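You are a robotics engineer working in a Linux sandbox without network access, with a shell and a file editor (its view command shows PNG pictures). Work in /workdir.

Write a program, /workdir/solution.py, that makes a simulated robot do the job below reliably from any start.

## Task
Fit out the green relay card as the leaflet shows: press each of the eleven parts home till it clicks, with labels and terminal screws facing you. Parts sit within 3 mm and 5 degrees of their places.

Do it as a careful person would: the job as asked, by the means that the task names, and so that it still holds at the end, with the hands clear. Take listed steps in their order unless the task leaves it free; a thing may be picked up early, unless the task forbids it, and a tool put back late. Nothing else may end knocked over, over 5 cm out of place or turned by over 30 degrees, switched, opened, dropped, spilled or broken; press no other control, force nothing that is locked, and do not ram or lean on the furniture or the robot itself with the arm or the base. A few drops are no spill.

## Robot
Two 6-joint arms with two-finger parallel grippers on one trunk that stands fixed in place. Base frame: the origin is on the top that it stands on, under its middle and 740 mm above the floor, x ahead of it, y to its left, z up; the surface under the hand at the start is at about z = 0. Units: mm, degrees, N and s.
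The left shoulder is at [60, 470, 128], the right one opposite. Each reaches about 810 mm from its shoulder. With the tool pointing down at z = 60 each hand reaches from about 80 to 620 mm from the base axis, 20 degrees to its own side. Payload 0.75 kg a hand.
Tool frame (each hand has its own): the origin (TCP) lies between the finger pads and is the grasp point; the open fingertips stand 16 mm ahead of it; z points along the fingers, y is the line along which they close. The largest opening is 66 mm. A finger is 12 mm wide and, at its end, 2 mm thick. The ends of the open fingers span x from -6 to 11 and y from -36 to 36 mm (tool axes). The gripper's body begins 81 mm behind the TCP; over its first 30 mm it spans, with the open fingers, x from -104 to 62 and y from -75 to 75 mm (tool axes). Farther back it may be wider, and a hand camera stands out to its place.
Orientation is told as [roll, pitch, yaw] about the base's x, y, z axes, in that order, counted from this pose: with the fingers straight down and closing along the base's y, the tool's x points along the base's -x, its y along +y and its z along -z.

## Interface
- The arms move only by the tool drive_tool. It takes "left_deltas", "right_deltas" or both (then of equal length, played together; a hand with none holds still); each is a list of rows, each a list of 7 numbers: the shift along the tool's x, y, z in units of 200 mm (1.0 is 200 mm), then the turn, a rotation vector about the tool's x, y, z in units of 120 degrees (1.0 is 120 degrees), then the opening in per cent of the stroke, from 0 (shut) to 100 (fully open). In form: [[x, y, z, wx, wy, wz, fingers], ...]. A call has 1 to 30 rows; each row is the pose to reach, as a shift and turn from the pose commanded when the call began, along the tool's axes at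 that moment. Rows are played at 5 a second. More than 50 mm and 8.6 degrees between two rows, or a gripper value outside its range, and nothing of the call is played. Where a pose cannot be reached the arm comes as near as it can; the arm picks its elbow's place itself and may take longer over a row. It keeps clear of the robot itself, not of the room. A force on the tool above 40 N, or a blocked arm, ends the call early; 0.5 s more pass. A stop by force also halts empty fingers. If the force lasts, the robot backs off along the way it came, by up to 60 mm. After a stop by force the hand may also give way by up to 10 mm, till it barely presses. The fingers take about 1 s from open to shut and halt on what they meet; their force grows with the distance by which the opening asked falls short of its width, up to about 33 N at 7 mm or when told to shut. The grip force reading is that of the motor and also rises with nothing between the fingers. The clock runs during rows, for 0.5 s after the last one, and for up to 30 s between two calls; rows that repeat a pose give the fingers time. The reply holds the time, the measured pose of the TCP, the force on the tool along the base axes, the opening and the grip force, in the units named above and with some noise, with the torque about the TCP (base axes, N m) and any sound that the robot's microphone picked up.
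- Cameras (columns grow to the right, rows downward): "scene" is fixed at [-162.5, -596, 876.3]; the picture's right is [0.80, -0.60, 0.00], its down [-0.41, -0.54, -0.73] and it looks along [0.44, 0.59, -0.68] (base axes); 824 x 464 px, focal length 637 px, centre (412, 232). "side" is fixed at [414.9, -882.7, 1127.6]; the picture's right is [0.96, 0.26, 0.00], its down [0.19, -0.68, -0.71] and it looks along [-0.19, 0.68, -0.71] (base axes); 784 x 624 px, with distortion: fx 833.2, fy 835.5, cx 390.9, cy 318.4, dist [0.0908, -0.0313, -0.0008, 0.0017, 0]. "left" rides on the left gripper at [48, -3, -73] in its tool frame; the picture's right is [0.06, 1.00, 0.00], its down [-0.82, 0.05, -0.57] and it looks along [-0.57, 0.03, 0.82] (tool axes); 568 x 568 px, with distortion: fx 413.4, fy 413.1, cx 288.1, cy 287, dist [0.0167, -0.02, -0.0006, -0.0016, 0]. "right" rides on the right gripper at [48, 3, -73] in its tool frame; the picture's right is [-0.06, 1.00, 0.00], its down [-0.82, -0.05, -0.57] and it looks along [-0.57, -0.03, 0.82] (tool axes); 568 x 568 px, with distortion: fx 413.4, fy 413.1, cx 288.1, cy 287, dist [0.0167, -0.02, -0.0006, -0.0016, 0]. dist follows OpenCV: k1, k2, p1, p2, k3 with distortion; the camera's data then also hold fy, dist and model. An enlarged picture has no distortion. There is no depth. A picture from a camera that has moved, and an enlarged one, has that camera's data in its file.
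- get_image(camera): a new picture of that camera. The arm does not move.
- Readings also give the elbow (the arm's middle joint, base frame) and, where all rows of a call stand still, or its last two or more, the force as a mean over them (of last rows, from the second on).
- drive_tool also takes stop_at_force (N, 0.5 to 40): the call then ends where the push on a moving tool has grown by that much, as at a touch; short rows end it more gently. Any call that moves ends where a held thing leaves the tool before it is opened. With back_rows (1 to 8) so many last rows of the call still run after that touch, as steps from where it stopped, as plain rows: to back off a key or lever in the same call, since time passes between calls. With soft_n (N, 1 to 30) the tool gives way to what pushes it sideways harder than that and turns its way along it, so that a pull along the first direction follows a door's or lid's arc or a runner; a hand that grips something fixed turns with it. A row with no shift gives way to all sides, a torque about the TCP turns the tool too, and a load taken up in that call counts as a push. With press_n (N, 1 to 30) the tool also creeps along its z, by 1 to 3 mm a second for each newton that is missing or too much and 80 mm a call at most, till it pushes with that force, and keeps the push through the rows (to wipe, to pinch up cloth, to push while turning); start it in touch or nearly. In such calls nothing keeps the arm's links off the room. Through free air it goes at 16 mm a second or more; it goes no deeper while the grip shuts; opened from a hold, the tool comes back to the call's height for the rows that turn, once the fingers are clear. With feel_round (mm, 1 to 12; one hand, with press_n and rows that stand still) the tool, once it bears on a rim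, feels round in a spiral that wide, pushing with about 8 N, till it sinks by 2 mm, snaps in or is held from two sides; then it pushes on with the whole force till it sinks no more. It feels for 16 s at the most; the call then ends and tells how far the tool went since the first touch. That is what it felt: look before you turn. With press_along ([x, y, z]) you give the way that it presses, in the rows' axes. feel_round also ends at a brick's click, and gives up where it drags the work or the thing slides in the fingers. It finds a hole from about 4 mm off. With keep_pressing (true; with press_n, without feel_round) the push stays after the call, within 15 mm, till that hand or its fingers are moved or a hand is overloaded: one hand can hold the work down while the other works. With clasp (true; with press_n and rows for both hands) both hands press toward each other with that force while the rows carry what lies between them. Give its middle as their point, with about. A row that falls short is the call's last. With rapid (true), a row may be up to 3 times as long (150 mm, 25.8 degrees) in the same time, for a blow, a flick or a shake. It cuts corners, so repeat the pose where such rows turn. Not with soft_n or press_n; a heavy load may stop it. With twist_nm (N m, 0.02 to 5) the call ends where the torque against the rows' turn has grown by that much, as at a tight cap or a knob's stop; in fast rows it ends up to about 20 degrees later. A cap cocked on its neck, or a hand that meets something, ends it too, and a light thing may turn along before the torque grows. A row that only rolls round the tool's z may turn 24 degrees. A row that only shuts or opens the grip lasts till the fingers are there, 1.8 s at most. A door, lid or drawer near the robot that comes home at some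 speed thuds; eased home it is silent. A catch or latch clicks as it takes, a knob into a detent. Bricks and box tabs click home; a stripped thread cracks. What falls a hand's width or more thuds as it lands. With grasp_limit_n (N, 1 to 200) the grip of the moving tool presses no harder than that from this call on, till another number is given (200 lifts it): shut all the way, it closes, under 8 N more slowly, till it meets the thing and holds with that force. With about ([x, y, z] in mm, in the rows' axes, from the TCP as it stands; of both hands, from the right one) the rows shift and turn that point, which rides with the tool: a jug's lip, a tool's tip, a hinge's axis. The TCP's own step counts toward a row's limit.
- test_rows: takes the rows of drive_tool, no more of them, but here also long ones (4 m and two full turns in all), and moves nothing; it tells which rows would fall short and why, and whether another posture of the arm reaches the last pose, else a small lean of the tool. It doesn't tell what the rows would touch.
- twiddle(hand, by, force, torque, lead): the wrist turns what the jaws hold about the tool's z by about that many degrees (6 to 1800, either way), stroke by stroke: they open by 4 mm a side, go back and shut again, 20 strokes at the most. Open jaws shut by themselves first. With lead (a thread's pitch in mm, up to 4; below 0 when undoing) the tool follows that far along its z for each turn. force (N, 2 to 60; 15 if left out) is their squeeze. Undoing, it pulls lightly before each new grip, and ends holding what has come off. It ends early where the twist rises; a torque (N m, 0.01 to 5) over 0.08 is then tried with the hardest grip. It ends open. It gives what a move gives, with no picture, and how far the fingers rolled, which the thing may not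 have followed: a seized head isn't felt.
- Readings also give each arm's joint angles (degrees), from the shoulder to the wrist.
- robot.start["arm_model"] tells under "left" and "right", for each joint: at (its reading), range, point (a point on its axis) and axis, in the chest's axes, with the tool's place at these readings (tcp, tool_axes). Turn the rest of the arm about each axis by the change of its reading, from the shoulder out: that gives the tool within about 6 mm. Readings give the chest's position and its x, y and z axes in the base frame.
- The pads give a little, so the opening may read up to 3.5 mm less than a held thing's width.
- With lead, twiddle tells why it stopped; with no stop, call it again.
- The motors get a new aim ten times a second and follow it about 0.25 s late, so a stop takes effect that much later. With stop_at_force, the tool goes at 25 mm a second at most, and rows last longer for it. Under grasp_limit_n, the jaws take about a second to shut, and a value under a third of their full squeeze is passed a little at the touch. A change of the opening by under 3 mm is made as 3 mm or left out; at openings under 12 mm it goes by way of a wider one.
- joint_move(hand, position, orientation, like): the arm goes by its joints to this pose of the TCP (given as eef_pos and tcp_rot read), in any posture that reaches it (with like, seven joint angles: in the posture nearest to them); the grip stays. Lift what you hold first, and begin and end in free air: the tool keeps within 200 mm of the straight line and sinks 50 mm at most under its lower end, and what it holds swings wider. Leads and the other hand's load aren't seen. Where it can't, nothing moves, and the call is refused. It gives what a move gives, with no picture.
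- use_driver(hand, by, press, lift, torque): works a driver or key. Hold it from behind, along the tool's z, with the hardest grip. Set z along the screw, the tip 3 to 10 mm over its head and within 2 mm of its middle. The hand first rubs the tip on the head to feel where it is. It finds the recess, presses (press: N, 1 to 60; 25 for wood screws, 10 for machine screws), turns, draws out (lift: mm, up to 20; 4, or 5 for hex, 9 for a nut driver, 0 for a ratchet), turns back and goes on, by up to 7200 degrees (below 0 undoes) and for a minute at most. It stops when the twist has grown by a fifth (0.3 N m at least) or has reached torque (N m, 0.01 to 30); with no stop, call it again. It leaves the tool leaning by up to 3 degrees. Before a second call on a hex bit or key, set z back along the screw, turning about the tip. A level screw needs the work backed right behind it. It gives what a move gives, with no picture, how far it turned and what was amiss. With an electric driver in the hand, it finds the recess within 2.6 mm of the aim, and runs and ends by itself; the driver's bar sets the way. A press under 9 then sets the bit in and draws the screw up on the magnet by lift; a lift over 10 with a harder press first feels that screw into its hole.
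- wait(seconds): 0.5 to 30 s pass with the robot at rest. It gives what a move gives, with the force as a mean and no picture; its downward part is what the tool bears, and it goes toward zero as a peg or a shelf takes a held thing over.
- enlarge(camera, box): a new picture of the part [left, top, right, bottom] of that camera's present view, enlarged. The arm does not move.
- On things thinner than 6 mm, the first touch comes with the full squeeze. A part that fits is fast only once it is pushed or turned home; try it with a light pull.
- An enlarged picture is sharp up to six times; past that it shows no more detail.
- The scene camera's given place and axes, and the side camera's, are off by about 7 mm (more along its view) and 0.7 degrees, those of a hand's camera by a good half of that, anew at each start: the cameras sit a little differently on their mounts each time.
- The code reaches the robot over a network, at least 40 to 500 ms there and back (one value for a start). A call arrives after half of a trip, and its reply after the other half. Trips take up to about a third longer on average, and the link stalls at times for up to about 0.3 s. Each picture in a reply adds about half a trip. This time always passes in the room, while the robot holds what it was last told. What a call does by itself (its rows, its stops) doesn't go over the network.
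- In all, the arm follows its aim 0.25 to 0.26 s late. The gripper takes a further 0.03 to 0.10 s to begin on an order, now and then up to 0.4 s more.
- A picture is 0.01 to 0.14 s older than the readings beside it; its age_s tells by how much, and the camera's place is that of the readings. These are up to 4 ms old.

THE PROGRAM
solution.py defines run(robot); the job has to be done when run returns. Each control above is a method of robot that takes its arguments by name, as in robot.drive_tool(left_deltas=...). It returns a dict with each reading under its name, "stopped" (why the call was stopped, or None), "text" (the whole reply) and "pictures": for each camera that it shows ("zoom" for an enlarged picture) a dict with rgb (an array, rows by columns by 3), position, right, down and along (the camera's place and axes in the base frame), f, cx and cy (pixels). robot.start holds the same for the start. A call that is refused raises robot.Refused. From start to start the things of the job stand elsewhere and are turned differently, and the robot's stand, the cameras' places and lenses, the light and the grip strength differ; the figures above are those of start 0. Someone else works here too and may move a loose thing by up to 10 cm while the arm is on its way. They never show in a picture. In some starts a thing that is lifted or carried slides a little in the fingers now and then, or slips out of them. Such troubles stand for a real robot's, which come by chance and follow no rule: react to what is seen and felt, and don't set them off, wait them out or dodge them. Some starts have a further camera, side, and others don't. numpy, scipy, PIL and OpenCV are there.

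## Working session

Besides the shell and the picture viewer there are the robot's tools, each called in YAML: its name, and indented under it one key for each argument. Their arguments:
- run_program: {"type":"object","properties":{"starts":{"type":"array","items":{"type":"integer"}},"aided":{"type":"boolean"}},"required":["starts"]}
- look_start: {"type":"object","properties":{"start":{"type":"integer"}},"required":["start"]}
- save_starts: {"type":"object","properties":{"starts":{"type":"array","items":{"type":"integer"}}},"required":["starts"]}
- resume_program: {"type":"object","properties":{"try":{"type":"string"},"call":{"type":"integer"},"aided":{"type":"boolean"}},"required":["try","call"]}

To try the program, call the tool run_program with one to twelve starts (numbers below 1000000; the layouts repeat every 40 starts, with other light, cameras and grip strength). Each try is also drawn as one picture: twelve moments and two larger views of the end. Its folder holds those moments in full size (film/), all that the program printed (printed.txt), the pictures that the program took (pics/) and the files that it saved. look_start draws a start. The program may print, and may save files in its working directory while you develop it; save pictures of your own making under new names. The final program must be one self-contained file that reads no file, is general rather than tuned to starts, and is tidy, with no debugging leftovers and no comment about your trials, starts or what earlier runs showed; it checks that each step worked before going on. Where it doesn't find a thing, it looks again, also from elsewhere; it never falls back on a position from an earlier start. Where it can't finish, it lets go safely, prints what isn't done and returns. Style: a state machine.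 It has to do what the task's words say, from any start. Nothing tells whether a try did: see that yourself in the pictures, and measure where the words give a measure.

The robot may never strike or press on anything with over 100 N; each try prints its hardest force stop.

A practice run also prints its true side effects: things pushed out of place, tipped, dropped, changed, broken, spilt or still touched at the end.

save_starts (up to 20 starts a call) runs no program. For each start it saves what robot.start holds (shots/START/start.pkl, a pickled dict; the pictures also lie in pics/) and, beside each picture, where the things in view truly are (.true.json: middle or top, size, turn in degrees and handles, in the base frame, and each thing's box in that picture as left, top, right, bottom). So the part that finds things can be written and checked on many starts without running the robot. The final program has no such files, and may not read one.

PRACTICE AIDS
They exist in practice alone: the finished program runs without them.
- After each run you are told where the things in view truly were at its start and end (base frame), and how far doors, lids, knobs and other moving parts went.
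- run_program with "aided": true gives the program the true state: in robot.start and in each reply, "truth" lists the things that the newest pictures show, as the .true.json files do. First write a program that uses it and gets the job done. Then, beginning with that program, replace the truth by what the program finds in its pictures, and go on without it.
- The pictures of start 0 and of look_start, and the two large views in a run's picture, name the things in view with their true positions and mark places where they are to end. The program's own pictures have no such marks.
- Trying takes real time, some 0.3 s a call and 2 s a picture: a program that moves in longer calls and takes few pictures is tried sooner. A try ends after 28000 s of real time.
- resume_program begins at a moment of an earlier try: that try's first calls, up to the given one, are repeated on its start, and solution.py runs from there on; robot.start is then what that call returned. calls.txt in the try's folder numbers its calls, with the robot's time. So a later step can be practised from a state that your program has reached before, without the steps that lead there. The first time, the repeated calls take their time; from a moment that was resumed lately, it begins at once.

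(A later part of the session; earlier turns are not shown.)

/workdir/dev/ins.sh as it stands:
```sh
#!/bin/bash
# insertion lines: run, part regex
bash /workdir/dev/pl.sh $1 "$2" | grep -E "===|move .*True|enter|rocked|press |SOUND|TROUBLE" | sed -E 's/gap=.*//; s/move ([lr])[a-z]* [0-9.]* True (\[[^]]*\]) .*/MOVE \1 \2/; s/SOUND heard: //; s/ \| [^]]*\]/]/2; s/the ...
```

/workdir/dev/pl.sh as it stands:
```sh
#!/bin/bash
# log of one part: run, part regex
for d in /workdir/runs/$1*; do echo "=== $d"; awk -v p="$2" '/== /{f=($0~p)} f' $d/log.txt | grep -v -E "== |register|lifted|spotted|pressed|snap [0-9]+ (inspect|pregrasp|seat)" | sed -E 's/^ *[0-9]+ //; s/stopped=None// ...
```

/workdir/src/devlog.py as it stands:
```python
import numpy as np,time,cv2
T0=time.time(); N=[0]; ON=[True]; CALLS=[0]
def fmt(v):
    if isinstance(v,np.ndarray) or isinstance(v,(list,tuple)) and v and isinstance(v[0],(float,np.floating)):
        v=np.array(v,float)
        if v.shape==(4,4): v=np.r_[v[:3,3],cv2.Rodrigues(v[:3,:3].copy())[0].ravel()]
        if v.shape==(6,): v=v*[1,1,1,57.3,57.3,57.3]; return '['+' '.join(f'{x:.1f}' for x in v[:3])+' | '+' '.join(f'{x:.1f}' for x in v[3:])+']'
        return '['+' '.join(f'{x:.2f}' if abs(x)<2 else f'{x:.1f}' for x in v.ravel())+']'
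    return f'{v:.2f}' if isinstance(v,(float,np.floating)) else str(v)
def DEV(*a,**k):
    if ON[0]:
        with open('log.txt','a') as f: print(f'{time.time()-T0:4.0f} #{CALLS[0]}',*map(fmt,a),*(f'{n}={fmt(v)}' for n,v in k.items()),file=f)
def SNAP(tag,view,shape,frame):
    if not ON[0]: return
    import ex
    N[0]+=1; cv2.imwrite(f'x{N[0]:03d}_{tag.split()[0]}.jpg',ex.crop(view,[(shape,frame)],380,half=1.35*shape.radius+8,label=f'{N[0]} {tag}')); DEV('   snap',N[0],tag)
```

```bash
cd /workdir; bash dev/pl.sh 030_start66 "beige fuse" | sed -n '/^#132/,/^#160/p'; bash dev/pl.sh 030_start56 "fuse" | sed -n '/^#162/,/^#181/p;/^#370/,$p'; bash dev/ins.sh 030 "terminal" | cut -c1-170 | grep -v -E "enter.*snap p1[58]\[[^]]*\]$" | head -80
```

```text
#132 enter [0.9 -1.0 6.9 | -0.3 -0.6 0.0] F[-0.1 -1.3 7.7]
#133 rocked [0.6 1.6 5.3 | 0.3 0.4 0.7] F[-1.6 -5.4 6.1] gap=17.8
#134 press 3.0 [0.0 0.0 -0.0] F[1.6 3.2 3.4] gap=17.8 
#135 press 8.0 [0.0 -0.4 -1.1] F[2.6 7.3 10.6] gap=17.8 
#136 press 12.0 [-0.2 -1.2 -2.7] F[3.2 4.9 14.9] gap=17.8 
#137 SOUND heard: snap
#139 TROUBLE the hand was stopped: stopped in row 13 (right hand): the held thing left the tool; the commanded pose is now th
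#152 inspect beige fuse [0.9 0.6 0.6 0.5] [258.2 118.8 25.0 | 11.3 -6.9 -91.7] 
#152 move left 0.2 True [0.0 3.5 29.2 | 127.3 -127.3 0.0] 18.6 [258.0 117.6 21.3 | 0.0 0.0 -90.0]
#155 pregrasp 0.6 [-0.7 0.0 -1.3 | -0.0 -0.7 0.9]
#157 line up [-0.2 -0.7 0.7] F[0.2 -1.2 1.8]
#158 down [-0.1 -0.4 0.1] 0 F[-0.6 -0.6 1.8]
#159 shut 3.8 33.2 [-0.1 -0.2 0.6] 
#160 SOUND heard: pop
#162 enter [0.0 0.2 6.5 | -0.1 -0.6 0.2] F[-1.9 -3.1 5.5]
#163 rocked [0.1 0.2 6.0 | 0.3 -0.0 0.2] F[-1.4 -3.7 7.4] gap=17.8
#164 rocked [0.3 0.3 4.3 | 0.0 -0.1 -0.2] F[2.1 4.6 7.7] gap=17.8
#165 press 3.0 [0.0 0.0 0.0] F[-1.2 -3.4 6.3] gap=17.8 
#166 press 8.0 [0.1 0.0 -0.2] F[0.0 0.9 10.2] gap=17.8 
#167 press 12.0 [0.0 -2.4 -3.1] F[3.7 9.4 13.0] gap=17.8 
#169 in hand 0.8 29 first=0.6 slip=[4.5 -0.1 5.9 | 0.5 16.4 -0.9] gap=17.8 {17}
#172 TROUBLE the hand was stopped: stopped in row 3 (right hand): the held thing left the tool; the commanded pose is now the
#180 inspect red fuse [0.8 0.4 0.4 0.4] [251.3 143.5 23.9 | -1.0 -12.6 89.2] 
#180 move left 0.3 True [0.0 -3.5 29.2 | 127.3 127.3 0.0] 18.6 [251.0 143.4 21.3 | 0.0 0.0 89.2]
#183 pregrasp 0.6 [0.1 -0.0 0.2 | 0.0 -0.2 -0.4]
#185 line up [-1.4 -0.2 0.0] F[0.0 0.2 1.1]
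#186 line up [0.0 -0.4 1.0] F[0.9 -1.7 -1.7]
#187 down [0.4 -0.6 -0.0] 0 F[0.6 -1.0 1.4]
#188 shut 4.0 33.0 [0.3 -0.3 0.3] 
#192 in hand 0.7 29 first=0.6 slip=[4.5 -0.2 -2.2 | -0.4 17.5 -0.3] gap=3.7 {20}
#194 in hand 0.7 4 first=0.7 slip=[0.3 0.0 -0.0 | -0.2 1.6 -0.2] gap=3.7 {21}
#195 line up [0.5 -0.3 0.7] F[0.1 -0.9 1.5]
#196 enter [0.1 0.3 5.2 | -0.2 0.0 -0.1] F[-4.0 4.0 12.1]
#197 rocked [-0.2 0.4 5.1 | -0.1 0.2 -0.0] F[-2.4 3.4 12.7] gap=3.7
#198 press 3.0 [0.0 -0.1 0.0] F[-3.6 5.5 11.2] gap=3.7 
#199 press 8.0 [-0.0 -0.1 -0.0] F[-2.0 1.7 14.9] gap=3.7 
#200 press 12.0 [-0.0 -0.1 -0.0] F[-2.2 3.5 19.0] gap=3.7 
#202 in hand 0.7 4 first=0.7 slip=[-0.1 0.1 -0.1 | -0.4 0.1 0.1] gap=3.7 {22}
#203 line up [0.3 -1.0 0.0] F[-0.5 -0.8 1.8]
#204 line up [-0.2 0.2 -0.2] F[-1.1 2.5 -0.3]
#205 enter [0.1 -0.1 5.2 | -0.2 -0.1 -0.0] F[-3.9 2.6 11.8]
#206 rocked [-0.0 0.0 5.0 | -0.1 0.1 -0.3] F[-1.9 2.2 11.4] gap=3.7
#207 press 3.0 [-0.0 -0.0 0.0] F[-3.9 5.9 12.2] gap=3.7 
#208 press 8.0 [-0.0 -0.1 -0.0] F[-1.6 2.7 16.7] gap=3.7 
#209 press 12.0 [-1.0 0.1 -1.3] F[-0.4 -0.8 19.1] gap=4.0 
#211 in hand 0.7 29 first=0.6 slip=[-0.6 0.0 -0.5 | -0.0 0.8 -0.3] gap=3.7 {23}
#212 line up [-0.8 -0.3 0.3] F[0.8 1.2 1.8]
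#213 line up [-0.7 -0.4 0.3] F[-0.1 -1.7 -1.5]
#214 enter [0.4 1.2 4.1 | -0.0 0.1 -0.4] F[-0.4 -0.2 5.9]
#215 rocked [-0.5 1.2 4.1 | -0.2 -0.1 -0.2] F[-4.5 5.3 13.3] gap=3.7
#216 press 3.0 [-0.0 0.0 -0.0] F[-3.0 2.9 13.7] gap=3.7 
#217 press 8.0 [0.0 0.0 0.0] F[-2.5 1.4 15.6] gap=3.7 
#218 press 12.0 [-0.0 0.0 -0.0] F[-2.5 1.4 19.9] gap=3.7 
#220 in hand 0.6 29 first=0.6 slip=[0.0 0.1 -0.0 | -0.1 0.0 -0.2] gap=3.7 {24}
#221 line up [0.7 -0.4 0.5] F[-0.4 0.4 0.7]
#222 enter [-2.4 -0.4 8.1 | -0.5 0.4 -0.4] F[-3.5 4.0 17.9]
#223 rocked [-3.6 -1.2 8.0 | 0.1 0.1 0.1] F[0.3 1.5 3.6] gap=3.7
#225 in hand 0.7 29 first=0.7 slip=[-0.1 0.0 -0.1 | -0.1 -0.3 -0.2] gap=3.7 {25}
#226 line up [-1.0 -1.0 0.4] F[1.0 0.2 2.3]
#227 line up [-0.2 -0.6 0.5] F[0.6 0.0 -1.6]
#228 enter [-0.1 1.9 4.0 | -0.0 0.0 -0.1] F[-1.8 0.7 8.0]
#229 rocked [-0.3 1.8 4.0 | -0.4 0.1 -0.2] F[-2.1 1.8 13.3] gap=3.7
#230 press 3.0 [0.1 0.0 0.0] F[-2.4 4.4 8.2] gap=3.7 
#231 press 8.0 [0.2 0.0 -0.0] F[-1.6 0.1 16.6] gap=3.7 
#232 press 12.0 [0.2 0.0 -0.0] F[-0.9 -1.0 20.5] gap=3.7 
#233 TROUBLE it does not go into its socket
#237 set down [0.3 0.8 -2.9] F[0.5 1.4 13.0]
#243 inspect red fuse [0.7 0.5 0.4 0.3] [191.3 261.2 -0.9 | 0.2 0.1 -73.5] 
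#243 move left 0.1 True [0.0 3.5 29.2 | 127.3 -127.3 0.0] 18.6 [251.0 143.4 21.3 | -0.0 0.0 -90.8]
#247 pregrasp 0.7 [0.1 -0.4 -0.3 | 0.0 0.0 0.1]
#249 line up [0.8 0.1 0.2] F[0.1 -0.8 0.3]
#250 down [-0.7 0.0 -0.8] 0 F[-0.1 -1.0 1.9]
#251 shut 3.7 32.8 [-0.3 -0.4 0.1] 
#255 in hand 0.7 4 first=0.7 slip=[-0.3 0.1 -0.3 | -0.3 0.2 0.0] gap=3.7 {28}
#256 line up [0.3 -0.1 -0.0] F[0.8 0.3 1.6]
#257 enter [0.8 0.1 7.2 | 0.0 -0.2 -0.1] F[-1.8 2.7 16.9]
#258 rocked [1.1 0.4 7.2 | 0.2 -0.0 -0.2] F[-2.8 3.6 13.7] gap=3.7
#260 in hand 0.5 29 first=0.3 slip=[8.9 -0.2 -6.6 | -0.5 39.7 0.0] gap=3.7 {29}
#262 in hand 0.7 29 first=0.7 slip=[0.4 -0.2 -0.2 | -0.6 1.8 -0.2] gap=3.7 {30}
#263 line up [-0.0 -0.8 0.9] F[0.3 0.3 1.7]
#264 enter [0.6 0.1 7.4 | 0.4 -0.1 -0.3] F[-3.2 5.2 14.1]
#265 rocked [3.0 0.6 7.2 | -0.1 -0.2 -0.1] F[-1.9 3.4 7.3] gap=3.7
#267 in hand 0.7 4 first=0.7 slip=[-0.1 0.2 0.1 | -0.5 -0.2 0.2] gap=3.7 {31}
#268 line up [-0.3 -0.8 0.0] F[-0.3 -0.6 2.0]
#269 enter [-0.8 1.0 7.3 | 0.5 -0.1 -0.0] F[-3.6 3.9 13.4]
#270 rocked [1.4 2.5 6.9 | -0.2 -0.5 0.0] F[-0.7 4.0 8.7] gap=3.7
#272 in hand 0.6 29 first=0.6 slip=[0.7 0.1 -1.8 | -0.3 0.1 0.5] gap=3.7 {32}
#273 line up [0.2 -0.9 1.0] F[-0.7 -0.2 2.5]
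#274 line up [0.4 1.1 0.8] F[0.5 3.5 -0.5]
#275 line up [-0.0 -1.1 0.8] F[0.5 -3.0 -2.3]
#276 enter [2.8 3.0 6.9 | 0.7 -0.5 -0.2] F[-0.2 0.3 9.2]
#277 rocked [3.1 6.4 5.5 | -0.2 -0.2 0.5] F[-0.8 4.2 5.8] gap=3.7
#278 rocked [3.7 8.3 4.6 | 0.2 -0.2 -0.4] F[1.6 -0.8 8.8] gap=3.7
#280 in hand 0.7 29 first=0.6 slip=[-0.1 0.1 0.5 | -0.3 0.5 0.3] gap=3.7 {33}
#281 line up [-0.1 -2.1 1.4] F[-1.0 0.2 2.2]
#282 line up [0.1 -0.2 0.9] F[1.4 -0.4 -0.7]
#283 enter [0.5 -0.6 7.5 | 0.7 -0.2 -0.5] F[-4.4 3.5 14.9]
#284 rocked [1.1 3.7 6.6 | -0.1 -0.4 0.7] F[0.9 1.3 4.9] gap=3.7
#285 TROUBLE it does not go into its socket
#289 set down [-0.4 0.9 -1.9] F[1.5 4.1 10.0]
#295 inspect red fuse [0.7 0.5 0.5 0.3] [163.7 247.3 9.2 | -81.9 40.3 -40.3] 
#295 move left 2.8 True [0.0 -11.8 24.7 | -104.1 -104.1 -37.9] 18.6 [251.0 143.4 21.3 | 0.0 0.0 89.2]
#298 pregrasp 0.7 [-0.6 0.1 -0.4 | -0.4 0.2 -0.4]
#300 line up [0.5 -0.5 0.2] F[-0.7 0.3 1.5]
#301 down [-0.2 -0.6 1.3] 0 F[0.8 -0.3 0.8]
#302 shut 4.0 32.8 [0.7 -0.6 1.9] 
#306 in hand 0.5 29 first=0.2 slip=[-2.4 0.0 -9.1 | -0.0 -31.1 0.1] gap=3.7 {36}
#306 TROUBLE it has slid too far in the fingers
#309 set down [-0.2 0.9 -5.2] F[-5.4 6.2 23.8]
#315 inspect red fuse [0.8 0.6 0.4 0.3] [196.2 247.1 8.7 | -56.1 -86.2 87.6] 
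#315 move left 3.8 True [0.0 -10.4 27.6 | -97.5 97.5 45.5] 18.6 [251.0 143.4 21.3 | 0.0 0.0 89.2]
#319 pregrasp 0.3 [1.5 -1.3 -0.3 | 0.0 -0.1 -1.0]
#319 TROUBLE it no longer lies as it did
#324 inspect beige fuse [0.8 0.6 0.6 0.4] [162.5 -125.6 2.9 | -42.6 81.3 44.0] 
#324 move right 4.0 False [-16.5 0.0 15.3 | 0.0 90.0 0.0] 32.6 [359.8 -237.3 1.8 | -114.9 18.0 120.0]
#327 pregrasp 0.0 [0.0 -0.0 0.0 | 0.0 -0.0 -0.0]
#327 TROUBLE it no longer lies as it did
#330 inspect beige fuse [0.0 0.0 0.0 0.0] [193.9 -130.3 6.8 | 18.8 -95.0 -129.8] 
#330 TROUBLE it is not where it was thought to be
#336 inspect beige fuse [0.9 0.6 0.6 0.4] [102.5 -147.9 1.4 | -42.9 81.2 43.9] 
#336 move right 4.4 False [-15.6 0.0 4.7 | 115.7 0.0 137.9] 27.6 [335.5 -241.7 1.8 | -114.8 18.3 119.9]
#340 pregrasp 0.8 [-0.5 -3.2 -0.2 | 0.4 -0.1 -0.0]
#342 line up [0.2 -0.1 -0.0] F[0.4 1.2 1.9]
#343 down [0.4 -0.0 -2.3] 2.6 F[-2.1 -4.2 14.4]
#344 shut 17.8 33.2 [2.3 -1.7 -2.2] 
#349 in hand 0.8 4 first=0.8 slip=[0.9 0.0 -0.1 | 0.1 -0.7 -0.5] gap=17.8 {44}
#350 set down [0.1 0.2 0.1] F[0.2 0.0 2.1]
#356 inspect beige fuse [0.9 0.5 0.5 0.4] [336.6 -240.5 2.2 | -117.5 17.4 117.7] 
#356 move right 3.8 True [-14.1 0.0 23.9 | 169.2 0.0 61.6] 32.6 [250.6 117.4 21.3 | 0.0 0.0 89.2]
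#359 pregrasp 0.9 [-0.5 0.7 -0.5 | 0.1 -0.2 0.2]
#361 line up [0.6 -0.0 -0.0] F[-0.1 0.9 1.6]
#362 down [0.6 -0.4 -1.6] 0.6 F[-4.5 -2.0 10.7]
#363 shut 17.8 33.3 [0.3 0.5 -1.4] 
#367 in hand 0.9 4 first=0.9 slip=[0.6 -0.1 0.3 | -0.0 0.4 0.1] gap=17.8 {47}
#368 line up [1.2 0.3 0.4] F[0.6 -0.1 1.6]
#369 line up [0.0 0.5 0.3] F[0.3 -3.1 -1.6]
#370 enter [0.5 0.4 5.7 | -0.1 -0.1 0.2] F[-0.6 -1.4 4.5]
#370 enter [0.5 0.4 5.7 | -0.1 -0.1 0.2] F[-0.6 -1.4 4.5]
#371 rocked [0.4 0.4 5.2 | 0.2 0.0 -0.0] F[-0.9 -1.7 5.7] gap=17.8
#371 rocked [0.4 0.4 5.2 | 0.2 0.0 -0.0] F[-0.9 -1.7 5.7] gap=17.8
#372 press 3.0 [0.2 0.0 -0.2] F[0.1 -0.2 8.2] gap=17.8 
#372 press 3.0 [0.2 0.0 -0.2] F[0.1 -0.2 8.2] gap=17.8 
#373 press 8.0 [0.1 -0.8 -1.8] F[1.3 5.0 12.2] gap=17.8 
#373 press 8.0 [0.1 -0.8 -1.8] F[1.3 5.0 12.2] gap=17.8 
#374 press 12.0 [-0.2 -2.7 -4.6] F[2.3 7.2 14.3] gap=17.8 
#374 press 12.0 [-0.2 -2.7 -4.6] F[2.3 7.2 14.3] gap=17.8 
#376 in hand 0.9 29 first=0.6 slip=[6.7 -0.2 -0.8 | 0.5 14.0 -1.0] gap=17.8 {48}
#376 in hand 0.9 29 first=0.6 slip=[6.7 -0.2 -0.8 | 0.5 14.0 -1.0] gap=17.8 {48}
#379 TROUBLE the hand was stopped: stopped in row 3 (right hand): the held thing left the tool; the commanded pose is now the
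#379 TROUBLE the hand was stopped: stopped in row 3 (right hand): the held thing left the tool; the commanded pose is now the
#390 inspect beige fuse [0.8 0.7 0.5 0.5] [256.4 119.8 28.6 | -123.9 9.9 123.6] 
#390 inspect beige fuse [0.8 0.7 0.5 0.5] [256.4 119.8 28.6 | -123.9 9.9 123.6] 
#390 move left 5.9 False [-18.1 0.0 8.3 | 127.3 0.0 127.3] 23.6 [361.7 382.1 1.8 | 97.8 41.3 -102.2]
#390 move left 5.9 False [-18.1 0.0 8.3 | 127.3 0.0 127.3] 23.6 [361.7 382.1 1.8 | 97.8 41.3 -102.2]
#393 pregrasp 0.9 [1.3 1.1 1.8 | 0.4 0.1 -0.8]
#393 pregrasp 0.9 [1.3 1.1 1.8 | 0.4 0.1 -0.8]
#395 line up [0.4 -0.2 -0.2] F[-0.7 0.1 1.7]
#395 line up [0.4 -0.2 -0.2] F[-0.7 0.1 1.7]
#396 down [0.5 -0.1 -0.4] 0 F[0.6 -1.0 1.7]
#396 down [0.5 -0.1 -0.4] 0 F[0.6 -1.0 1.7]
#397 shut 17.4 33.2 [0.4 0.1 -0.5] 
#397 shut 17.4 33.2 [0.4 0.1 -0.5] 
#398 TROUBLE the fingers did not get hold of it
#398 TROUBLE the fingers did not get hold of it
#401 inspect beige fuse [0.2 0.2 0.2 0.1] [233.3 130.8 38.5 | -96.5 -7.7 -18.2] 
#401 inspect beige fuse [0.2 0.2 0.2 0.1] [233.3 130.8 38.5 | -96.5 -7.7 -18.2] 
#401 TROUBLE it is not where it was thought to be
#401 TROUBLE it is not where it was thought to be
#401 ABORT
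#401 ABORT



=== /workdir/runs/030_start41
#341 MOVE r [-3.5 0.0 35.2 | 180.0 0.0 -0.0]
#356 enter [-0.1 -1.6 7.5 | -0.1 0.2 0.2] F[-1.7 -2.0 8.8] r [0.9 -2.6 3.0] r [1.2 -2.5 1.3]
#362 enter [-0.3 -1.9 7.7 | -0.0 0.2 0.1] F[-0.2 -0.6 11.7] r [1.0 -2.3 2.0] p15[-0.3 -0.5 -0.5] snap p20[-0.5 -0.1 -1.7]
#390 MOVE l [0.0 14.7 27.7 | 107.3 -107.3 33.8]
#420 MOVE r [10.1 0.0 32.2 | 0.0 -155.0 0.0]
#436 enter [-0.8 -0.2 7.9 | 0.0 0.5 0.0] F[0.0 -0.5 9.7] r [-0.6 0.7 7.7]
#442 enter [-0.8 -0.7 8.1 | -0.0 0.2 0.2] F[0.1 -2.7 8.1] r [-2.0 0.0 8.0]
#448 enter [-1.3 -0.6 7.9 | -0.1 0.3 -0.2] F[-1.2 -3.6 6.2] r [-2.0 -1.7 8.1]
#453 enter [-0.2 0.6 8.0 | 0.0 0.5 -0.1] F[-0.1 -2.0 7.7] r [-0.0 -0.1 8.1]
#460 enter [-0.3 -1.5 7.7 | 0.1 0.1 0.2] F[-0.8 -2.3 6.4] r [-0.5 -0.9 7.6]
#462 TROUBLE it does not go into its socket
#492 MOVE l [0.0 8.7 34.4 | 122.1 -122.1 10.7]
=== /workdir/runs/030_start48
#325 MOVE l [2.0 0.0 35.5 | 0.0 175.0 0.0]
#349 MOVE l [4.9 0.0 34.9 | 0.0 -175.0 0.0]
#373 MOVE l [3.5 0.0 35.2 | 0.0 180.0 0.0]
=== /workdir/runs/030_start55
#303 MOVE r [-3.5 0.0 35.2 | 180.0 0.0 -0.0]
#317 enter [-0.4 -0.2 8.9 | -0.1 0.5 0.2] F[-1.4 -0.5 13.0] r [2.1 0.7 7.1] r [2.9 0.6 2.6]
#323 enter [-1.7 -0.8 9.1 | 0.2 0.5 0.2] F[-0.2 -1.0 13.9] r [-3.3 -1.1 8.8]
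#328 enter [-1.9 -0.8 8.8 | 0.1 0.1 0.1] F[0.0 -1.2 13.4] r [-2.9 0.2 8.0]
#363 MOVE l [0.0 14.7 27.7 | 107.3 -107.3 33.8]
#402 MOVE l [0.6 0.0 35.6 | 0.0 170.0 0.0]
=== /workdir/runs/030_start56
=== /workdir/runs/030_start59
#501 MOVE r [-3.5 0.0 35.2 | 180.0 0.0 -0.0]
#514 enter [-0.5 -1.3 9.3 | -0.0 0.2 0.2] F[-1.3 -1.5 13.7] r [-1.5 -3.1 8.8]
#522 enter [-0.5 -1.4 7.6 | 0.0 0.2 0.1] F[-1.7 -2.2 14.6] r [0.3 -2.4 2.4] p15[0.2 -0.4 -0.7] snap p20[0.4 -0.5 -1.9]
#556 TROUBLE the hand may not go where it would take it
#582 MOVE l [0.0 8.7 34.4 | 122.1 -122.1 10.7]
#632 MOVE l [0.0 -10.9 26.6 | -104.1 -104.1 -37.9]
#648 enter [-0.1 -0.3 7.6 | 0.2 -0.1 0.1] F[-3.6 5.2 13.5] r [-0.1 -0.3 7.5]
#653 enter [0.5 -0.5 7.5 | 0.3 -0.2 -0.0] F[-4.8 4.4 12.4] r [0.4 -0.5 7.5]
=== /workdir/runs/030_start66
#325 MOVE r [0.0 -1.1 34.0 | 127.3 127.3 0.0]
#339 enter [-0.9 -1.9 7.0 | -0.2 0.2 0.2] F[-0.4 -1.2 5.1] r [-0.3 -2.9 2.1] r [-0.3 -3.0 1.8]
#346 enter [-1.3 -1.9 7.5 | -0.2 0.3 0.1] F[-1.1 -1.1 7.1] r [-0.4 -3.0 2.3] r [-0.1 -3.0 1.2]
#354 enter [-2.9 -1.7 8.1 | 0.1 0.2 0.2] F[-0.2 -0.4 11.4] r [-5.9 -4.1 8.1]
#361 enter [-0.1 -1.8 7.4 | -0.1 0.0 0.2] F[-0.5 0.5 7.8] r [-0.1 -3.0 1.5] r [-0.3 -3.0 1.0]
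#368 enter [-0.7 -2.6 3.8 | 0.1 0.1 0.2] F[0.2 0.2 1.0] r [-0.7 -3.0 1.1] r [-0.2 -3.1 1.2]
#371 TROUBLE it does not go into its socket
#380 MOVE r [-3.5 0.0 35.2 | 180.0 0.0 -0.0]
#395 enter [-0.1 -0.5 7.1 | -0.1 0.2 -0.2] F[-0.9 -1.6 12.5] r [-0.9 -1.6 2.8] p15[-0.0 -0.1 -2.3] snap p20[0.3 0.1 -3.0]
#408 MOVE l [0.0 13.7 32.2 | 113.5 -113.5 25.2]
#436 MOVE r [2.4 0.0 35.4 | 177.3 0.0 -31.3]
#453 enter [-0.8 -1.4 5.4 | -0.2 0.3 0.0] F[-0.4 2.4 1.8] r [-0.7 -2.0 2.1] p15[-0.4 -2.3 -0.3] p20[-0.4 -2.4 -0.5] p24[-0.3 -3.9 -2.3]
#459 TROUBLE it has slid too far in the fingers
#488 MOVE l [0.0 14.7 27.7 | 107.3 -107.3 33.8]
=== /workdir/runs/030_start70
#513 MOVE r [-3.5 0.0 35.2 | 180.0 0.0 -0.0]
#558 MOVE l [0.0 14.7 27.7 | 107.3 -107.3 33.8]
#581 TROUBLE it is not where it was thought to be
#615 MOVE l [0.0 -3.9 33.1 | -122.1 -122.1 -10.7]
#620 TROUBLE it no longer lies as it did
#623 TROUBLE it is not where it was thought to be
#651 MOVE l [0.0 15.7 26.6 | 104.1 -104.1 37.9]
=== /workdir/runs/030_start74
#450 TROUBLE it is not where it was thought to be
#465 TROUBLE it is not where it was thought to be
#479 TROUBLE it is not where it was thought to be
#494 TROUBLE it is not where it was thought to be
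#509 TROUBLE it no longer lies as it did
#532 MOVE l [0.0 7.3 33.6 | 124.7 -124.7 5.4]
#597 MOVE l [0.0 7.3 33.6 | 124.7 -124.7 5.4]
```

```bash
cd /workdir; ls; ls runs | tail -20; wc -l src/*.py; cat src/s00_head.py src/s20_models.py
```

```text
dev
pics
runs
shots
solution.py
src
start0
v
025_start3
025_start4
026_start0
026_start2
026_start3
026_start4
027_start3
028_start4
029_start0
029_start15
029_start3
029_start4
030_start41
030_start48
030_start55
030_start56
030_start59
030_start66
030_start70
030_start74
    16 src/devlog.py
    83 src/s00_head.py
   188 src/s10_shape.py
   202 src/s20_models.py
    52 src/s25_hand.py
   339 src/s30_vision.py
    74 src/s40_kin.py
    49 src/s45_room.py
   208 src/s50_arm.py
    67 src/s55_calib.py
    83 src/s60_motion.py
    86 src/s65_find.py
   178 src/s66_detect.py
   151 src/s70_bench.py
   133 src/s72_seek.py
   206 src/s75_plan.py
   223 src/s80_handle.py
   167 src/s90_main.py
  2505 total
"""Fits out the relay card: finds each part, carries it to its socket and presses it home.

Lengths are in mm, forces in N and angles in radians unless a name says otherwise.
A pose is a 4 x 4 matrix.  The card's frame has x to the robot's right, y away from it
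and z up; a seated part has the same axes, with its origin under its middle.
"""
import itertools
from dataclasses import dataclass, field
from enum import Enum, auto

import cv2
import numpy as np
from scipy.spatial import ConvexHull
from scipy.spatial.transform import Rotation

from devlog import DEV, SNAP

cv2.setNumThreads(1)

DEG = np.pi / 180
EX, EY, EZ = np.eye(3)


# ---------------------------------------------------------------- geometry

def rot(vector):
    return cv2.Rodrigues(np.asarray(vector, float))[0]


def rotvec(matrix):
    return Rotation.from_matrix(matrix).as_rotvec()


def pose(axes=None, origin=(0, 0, 0)):
    result = np.eye(4)
    if axes is not None:
        result[:3, :3] = axes
    result[:3, 3] = origin
    return result


def shift(*vector):
    return pose(None, np.ravel(vector))


def turn(vector):
    return pose(rot(vector))


def inv(frame):
    return pose(frame[:3, :3].T, -frame[:3, :3].T @ frame[:3, 3])


def apply(frame, points):
    return np.asarray(points) @ frame[:3, :3].T + frame[:3, 3]


def nudge(frame, step):
    """The frame shifted by step[:3] and turned about its own origin by step[3:]."""
    return pose(rot(step[3:]) @ frame[:3, :3], frame[:3, 3] + step[:3])


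def difference(frame, start):
    """The step that nudges start onto frame."""
    return np.r_[frame[:3, 3] - start[:3, 3], rotvec(frame[:3, :3] @ start[:3, :3].T)]


def norm(vectors):
    return np.linalg.norm(vectors, axis=-1)


def unit(vectors):
    return vectors / np.maximum(norm(vectors), 1e-9)[..., None]


def dot(a, b):
    return np.einsum('...i,...i->...', a, b)


def apart(a, b):
    """Distance and angle between two poses."""
    step = difference(a, b)
    return norm(step[:3]), norm(step[3:])
from s10_shape import *


# ---------------------------------------------------------------- the card and its parts

ONTO_FRONT = turn(EX * np.pi / 2)
BOARD_TOP = 16.0
SOCKETS_X = (-87, -29, 29, 87)
PITCH = 5.08
HEADERS = {'orange': (-85, 3), 'green': (-20, 4), 'grey': (65, 6)}


def card_shape():
    top = BOARD_TOP
    solids = [box(0, 0, 240, 170, 14.4, top, 'board'), box(0, 0, 250, 180, 0, 14.4, 'frame', 2.3),
              box(-62, -3, 46, 26, top, 28, 'black', bevels=(0, 1.4)),
              box(55, -13.5, 44, 10.1, top, 24.05, 'white'), box(55, 7.5, 30, 10.1, top, 24.05, 'white'),
              box(-5, -14.5, 22, 6.8, top, 18.7, 'black', 0.3)]
    lines = []
    for side in (-1, 1):
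        solids += [box(136 * side, 0, 22, 24, 0, 4, 'frame', 1.0),
                   box(137 * side, 0, 9, 9, 4, 7, 'frame', drawn=False)]
    for x in SOCKETS_X:
        solids.append(box(x, 55, 40.05, 32.05, 18.5, 26.05, 'socket'))
        lines += loop(rectangle(x, 54.95, 44.4, 36.45, top + 0.08), 0.7)
    for colour, (x, poles) in HEADERS.items():
        solids += [box(x, -61.5, 5 * poles + 5, 13.05, top, 27.05, colour),
                   box(x, -56.15, 5 * poles + 5, 2.35, 27.05, 33, colour)]
    solids += [box(9 * i - 29.1, -37.45, 1.55, 3.2, top, 16.9, 'beige') for i in range(14)]
    solids += [cylinder(x, y, 4.1, top, 25, 'blue') for x, y in ((-12, 12), (2, 12), (100, -30))]
    return Shape(solids, lines)


def plug_base():
    """The black base and the pins that the relays and the timer share."""
    return [box(0, 0, 36, 28, 5.9, 11.7, 'black', 0.6)] + [
        box(x, y, 2, 2, 0, 5.9, 'beige', drawn=False) for x in (-12.5, -5.5, 1.5, 13) for y in (-9, 9)]


def relay_shape():
    top, foot = rectangle(0, 0, 34.75, 26.75, 41.7), rectangle(0, 0, 34.75, 26.75, 11.7)
    return Shape(plug_base() + [
        box(0, 0, 35.5, 27.5, 11.7, 41.9, 'glass', drawn=False),
        patch(rectangle(-4, 0, 24.15, 20.2, 0), 42, 'white'),
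        patch(rectangle(-11, -5.3, 5.25, 4, 0), 42.03, 'black'),
        patch(rectangle(-7.05, 4.45, 1.9, 9.3, 0), 42.03, 'black'),
        patch(rectangle(0, 8.4, 33.3, 5.2, 0), 14.05, 'white').moved(ONTO_FRONT),
        box(0, 0, 32, 24, 36, 37, 'inner', drawn=False), cylinder(12.6, 7, 2.1, 40, 41.45, 'lamp'),
        cylinder(7.05, 0, 7.7, 16.45, 31, 'copper'), box(7, 0, 17, 17, 31, 32.5, 'grey', drawn=False),
        box(7, 0, 17, 17, 11.7, 16.45, 'grey', drawn=False),
    ], loop(top, 0.9) + [(a, b, 0.9) for a, b in zip(top, foot)])


def timer_shape():
    return Shape(plug_base() + [
        box(0, 0, 35.5, 27.45, 11.7, 46, 'yellow', 1.2), cylinder(6, 0, 10.1, 46, 46.05, 'white', 24),
        cylinder(6, 0, 6.55, 46, 47.4, 'black', 16),
        cylinder(-12.05, 6, 1.65, 46, 46.85, 'lamp'), cylinder(-12.05, -6, 1.65, 46, 46.85, 'red')])


def processor_shape():
    return Shape([
        box(0, 0, 52, 32, 8, 9.6, 'blue'), box(-10, 0, 24, 24, 9.6, 12.5, 'steel'),
        box(10, 0, 7.9, 7.9, 9.6, 10.5, 'black'), box(22.25, 0, 7.5, 8.75, 9.6, 12.8, 'steel', 0.8),
        box(0, -10.5, 38, 4, 0, 8, 'black', drawn=False), box(0, 10.5, 24, 4, 0, 8, 'black', drawn=False),
    ] + [box(-10, 3.79 * k, 24, 1.4, 12.5, 22, 'steel') for k in range(-3, 4)])


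def terminal_shape(colour):
    poles = HEADERS[colour][1]
    places = PITCH * (np.arange(poles) - (poles - 1) / 2)
    return Shape([box(0, 0, PITCH * poles, 15, 8.1, 24.15, colour, 0.4),
                  box(0, 4, PITCH * poles, 7, 0, 8.1, colour, bevels=(0.8, 0))]
                 + [patch(rectangle(x, 1.25, 3.3, 5.5, 0), 24.15, 'black') for x in places]
                 + [cylinder(x, 17.3, 1.95, 7.5, 7.55, 'steel').moved(ONTO_FRONT) for x in places])


def fuse_shape(colour):
    blade = [(-2.75, 6.7), (-2.75, 1.05), (-1.7, 0), (1.7, 0), (2.75, 1.05), (2.75, 6.7)]
    return Shape([box(0, 0, 4.25, 18.45, 6.7, 17.6, colour, 0.4), box(0, 0, 5.2, 19, 17.6, 19.3, colour, 0.4)]
                 + [Solid([[(x, y + middle, z) for y, z in blade] for x in (-0.4, 0.4)], 'steel')
                    for middle in (-4.7, 4.7)])


def cover_shape():
    top, foot = rectangle(0, 0, 52.5, 32.3, 30.7), rectangle(0, 0, 52.5, 32.3, 0.5)
    return Shape([box(0, 0, 53.1, 32.9, 0, 31, 'glass', drawn=False)],
                 loop(top, 0.9) + loop(foot, 0.9) + [(a, b, 0.9) for a, b in zip(top, foot)])


CARD = card_shape()
HOLDER = Shape([box(0, 0, 48, 200, 0, 13, 'black')])
TRAY = Shape([box(0, 0, 104, 84, 0, 2.5, 'red', drawn=False)] + [box(x, 0, 3, 90, 1, 30, 'red') for x in (-53.5, 53.5)]
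             + [box(0, y, 110, 3, 1, 30, 'red') for y in (-43.5, 43.5)])
LEAFLET_SLOPE = turn(-EY * 60 * DEG)
LEAFLET = Shape([box(153, 0, 306, 420, -70, 0, 'white')])
WALL = Shape([box(100, 0, 200, 2000, 0, 1500, 'white')])


@dataclass(eq=False)
class Thing:
    shape: Shape
    frame: np.ndarray

    @property
    def middle(self):
        return apply(self.frame, self.shape.middle)


@dataclass(eq=False)
class Hold:
    """Two opposite faces of a box on a part, by which the fingers may take it."""
    axis: int
    middle: np.ndarray
    half: np.ndarray
    cost: float

    @property
    def width(self):
        return 2 * self.half[self.axis]


def holds(x, y, width, depth, low, high, /, **costs):
    return [Hold('xyz'.index(axis), np.array([x, y, (low + high) / 2]), np.array([width, depth, high - low]) / 2, cost)
            for axis, cost in costs.items()]


@dataclass(eq=False)
class Kind:
    """A kind of part and how it sits on the card."""
    name: str
    shape: Shape
    colour: str        # the colour by which it stands out, if any
    seats: list        # where its origin lies when it is home
    travel: float      # how far it goes from meeting its socket till it is home
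    force: float       # about how hard it has to be pressed
    crown: tuple       # the point of its top that lies over its pins
    holds: list
    keyed: bool = True
    lead: tuple = (0, 0, 0)   # how far beside its socket it comes down, to keep off a wall
    stage: tuple = (0, 0, 0)  # how far beside its socket it shows well in the fingers
    mouth: float = 3.0        # how far it has sunk once it is surely in

    def __post_init__(self):
        self.hull = ConvexHull(self.shape.corners)
        self.twins = [np.eye(4)] if self.keyed else [np.eye(4), turn(EZ * np.pi)]

    def rests(self):
        """The directions, in its own frame, that may point down when it lies on something level."""
        normals, heights = self.hull.equations[:, :3], -(self.hull.equations @ np.r_[self.shape.middle, 1])
        feet = self.shape.middle + normals * heights[:, None]
        steady = (feet @ normals.T + self.hull.equations[:, 3]).max(1) < 0.15
        steady &= self.shape.opaque.any() | (normals[:, 2] < 0.9)
        rests = [-EZ]
        for normal in normals[steady][np.argsort(heights[steady])]:
            if all(normal @ twin[:3, :3] @ rest < np.cos(14 * DEG) for rest in rests for twin in self.twins):
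                rests.append(normal)
        return rests

    def gap(self, first, second):
        """Distance and angle between two of its poses."""
        middle = shift(self.shape.middle)
        return min((apart(first @ twin @ middle, second @ middle) for twin in self.twins), key=lambda pair: pair[1])


def fuse_kind(colour, x):
    return Kind(colour + ' fuse', fuse_shape(colour), colour, [(x, -3, 21.3)], 6.7, 6, (0, 0, 19.3),
                holds(0, 0, 4.6, 18.6, 6.7, 17, x=0, y=0) + holds(0, 0, 4.6, 14, 0, 19.3, z=3),
                keyed=False, stage=(0, -26, 0), mouth=1.4)


def terminal_kind(colour):
    x, poles = HEADERS[colour]
    return Kind(colour + ' terminal block', terminal_shape(colour), None if colour == 'grey' else colour,
                [(x, -65.5, 18.7)], 8.3, 18, (0, 4, 24.1),
                holds(0, 0, PITCH * poles, 15, 8.35, 24.1, x=0, y=0.2) + holds(0, 4, PITCH * poles, 7, 0, 24.1, z=1),
                lead=(0, -2.5, 0))


KINDS = [  # in the leaflet's order
    Kind('processor module', processor_shape(), 'blue', [(55, -3, 16)], 8, 18, (-2, 0, 22),
         holds(-10, 0, 24, 24.1, 9.6, 22, x=0.3, y=0) + holds(0, 0, 52, 32, 2, 16, y=3)),
    fuse_kind('red', -75),
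    fuse_kind('beige', -49),
    Kind('fuse cover', cover_shape(), None, [(-62, -3, 16)], 12, 14, (0, 0, 31),
         holds(0, 0, 53.1, 33, 5, 31, x=1, y=0), keyed=False, mouth=5),
    Kind('relay', relay_shape(), None, [(SOCKETS_X[k], 55, 20) for k in (0, 1, 3)], 6, 24, (0, 0, 42),
         holds(0, 0, 35.5, 27.5, 12, 42, x=0.2, y=0)),
    Kind('timer module', timer_shape(), 'yellow', [(SOCKETS_X[2], 55, 20)], 6, 24, (-7, 0, 46),
         holds(0, 0, 35.5, 27.5, 12, 46, x=0.2, y=0)),
    terminal_kind('grey'),
    terminal_kind('green'),
    terminal_kind('orange'),
]


@dataclass(eq=False)
class Part(Thing):
    """One of the eleven.  Its frame is None while it is not known where it is."""
    kind: Kind = None
    seat: tuple = None
    home: bool = False
```

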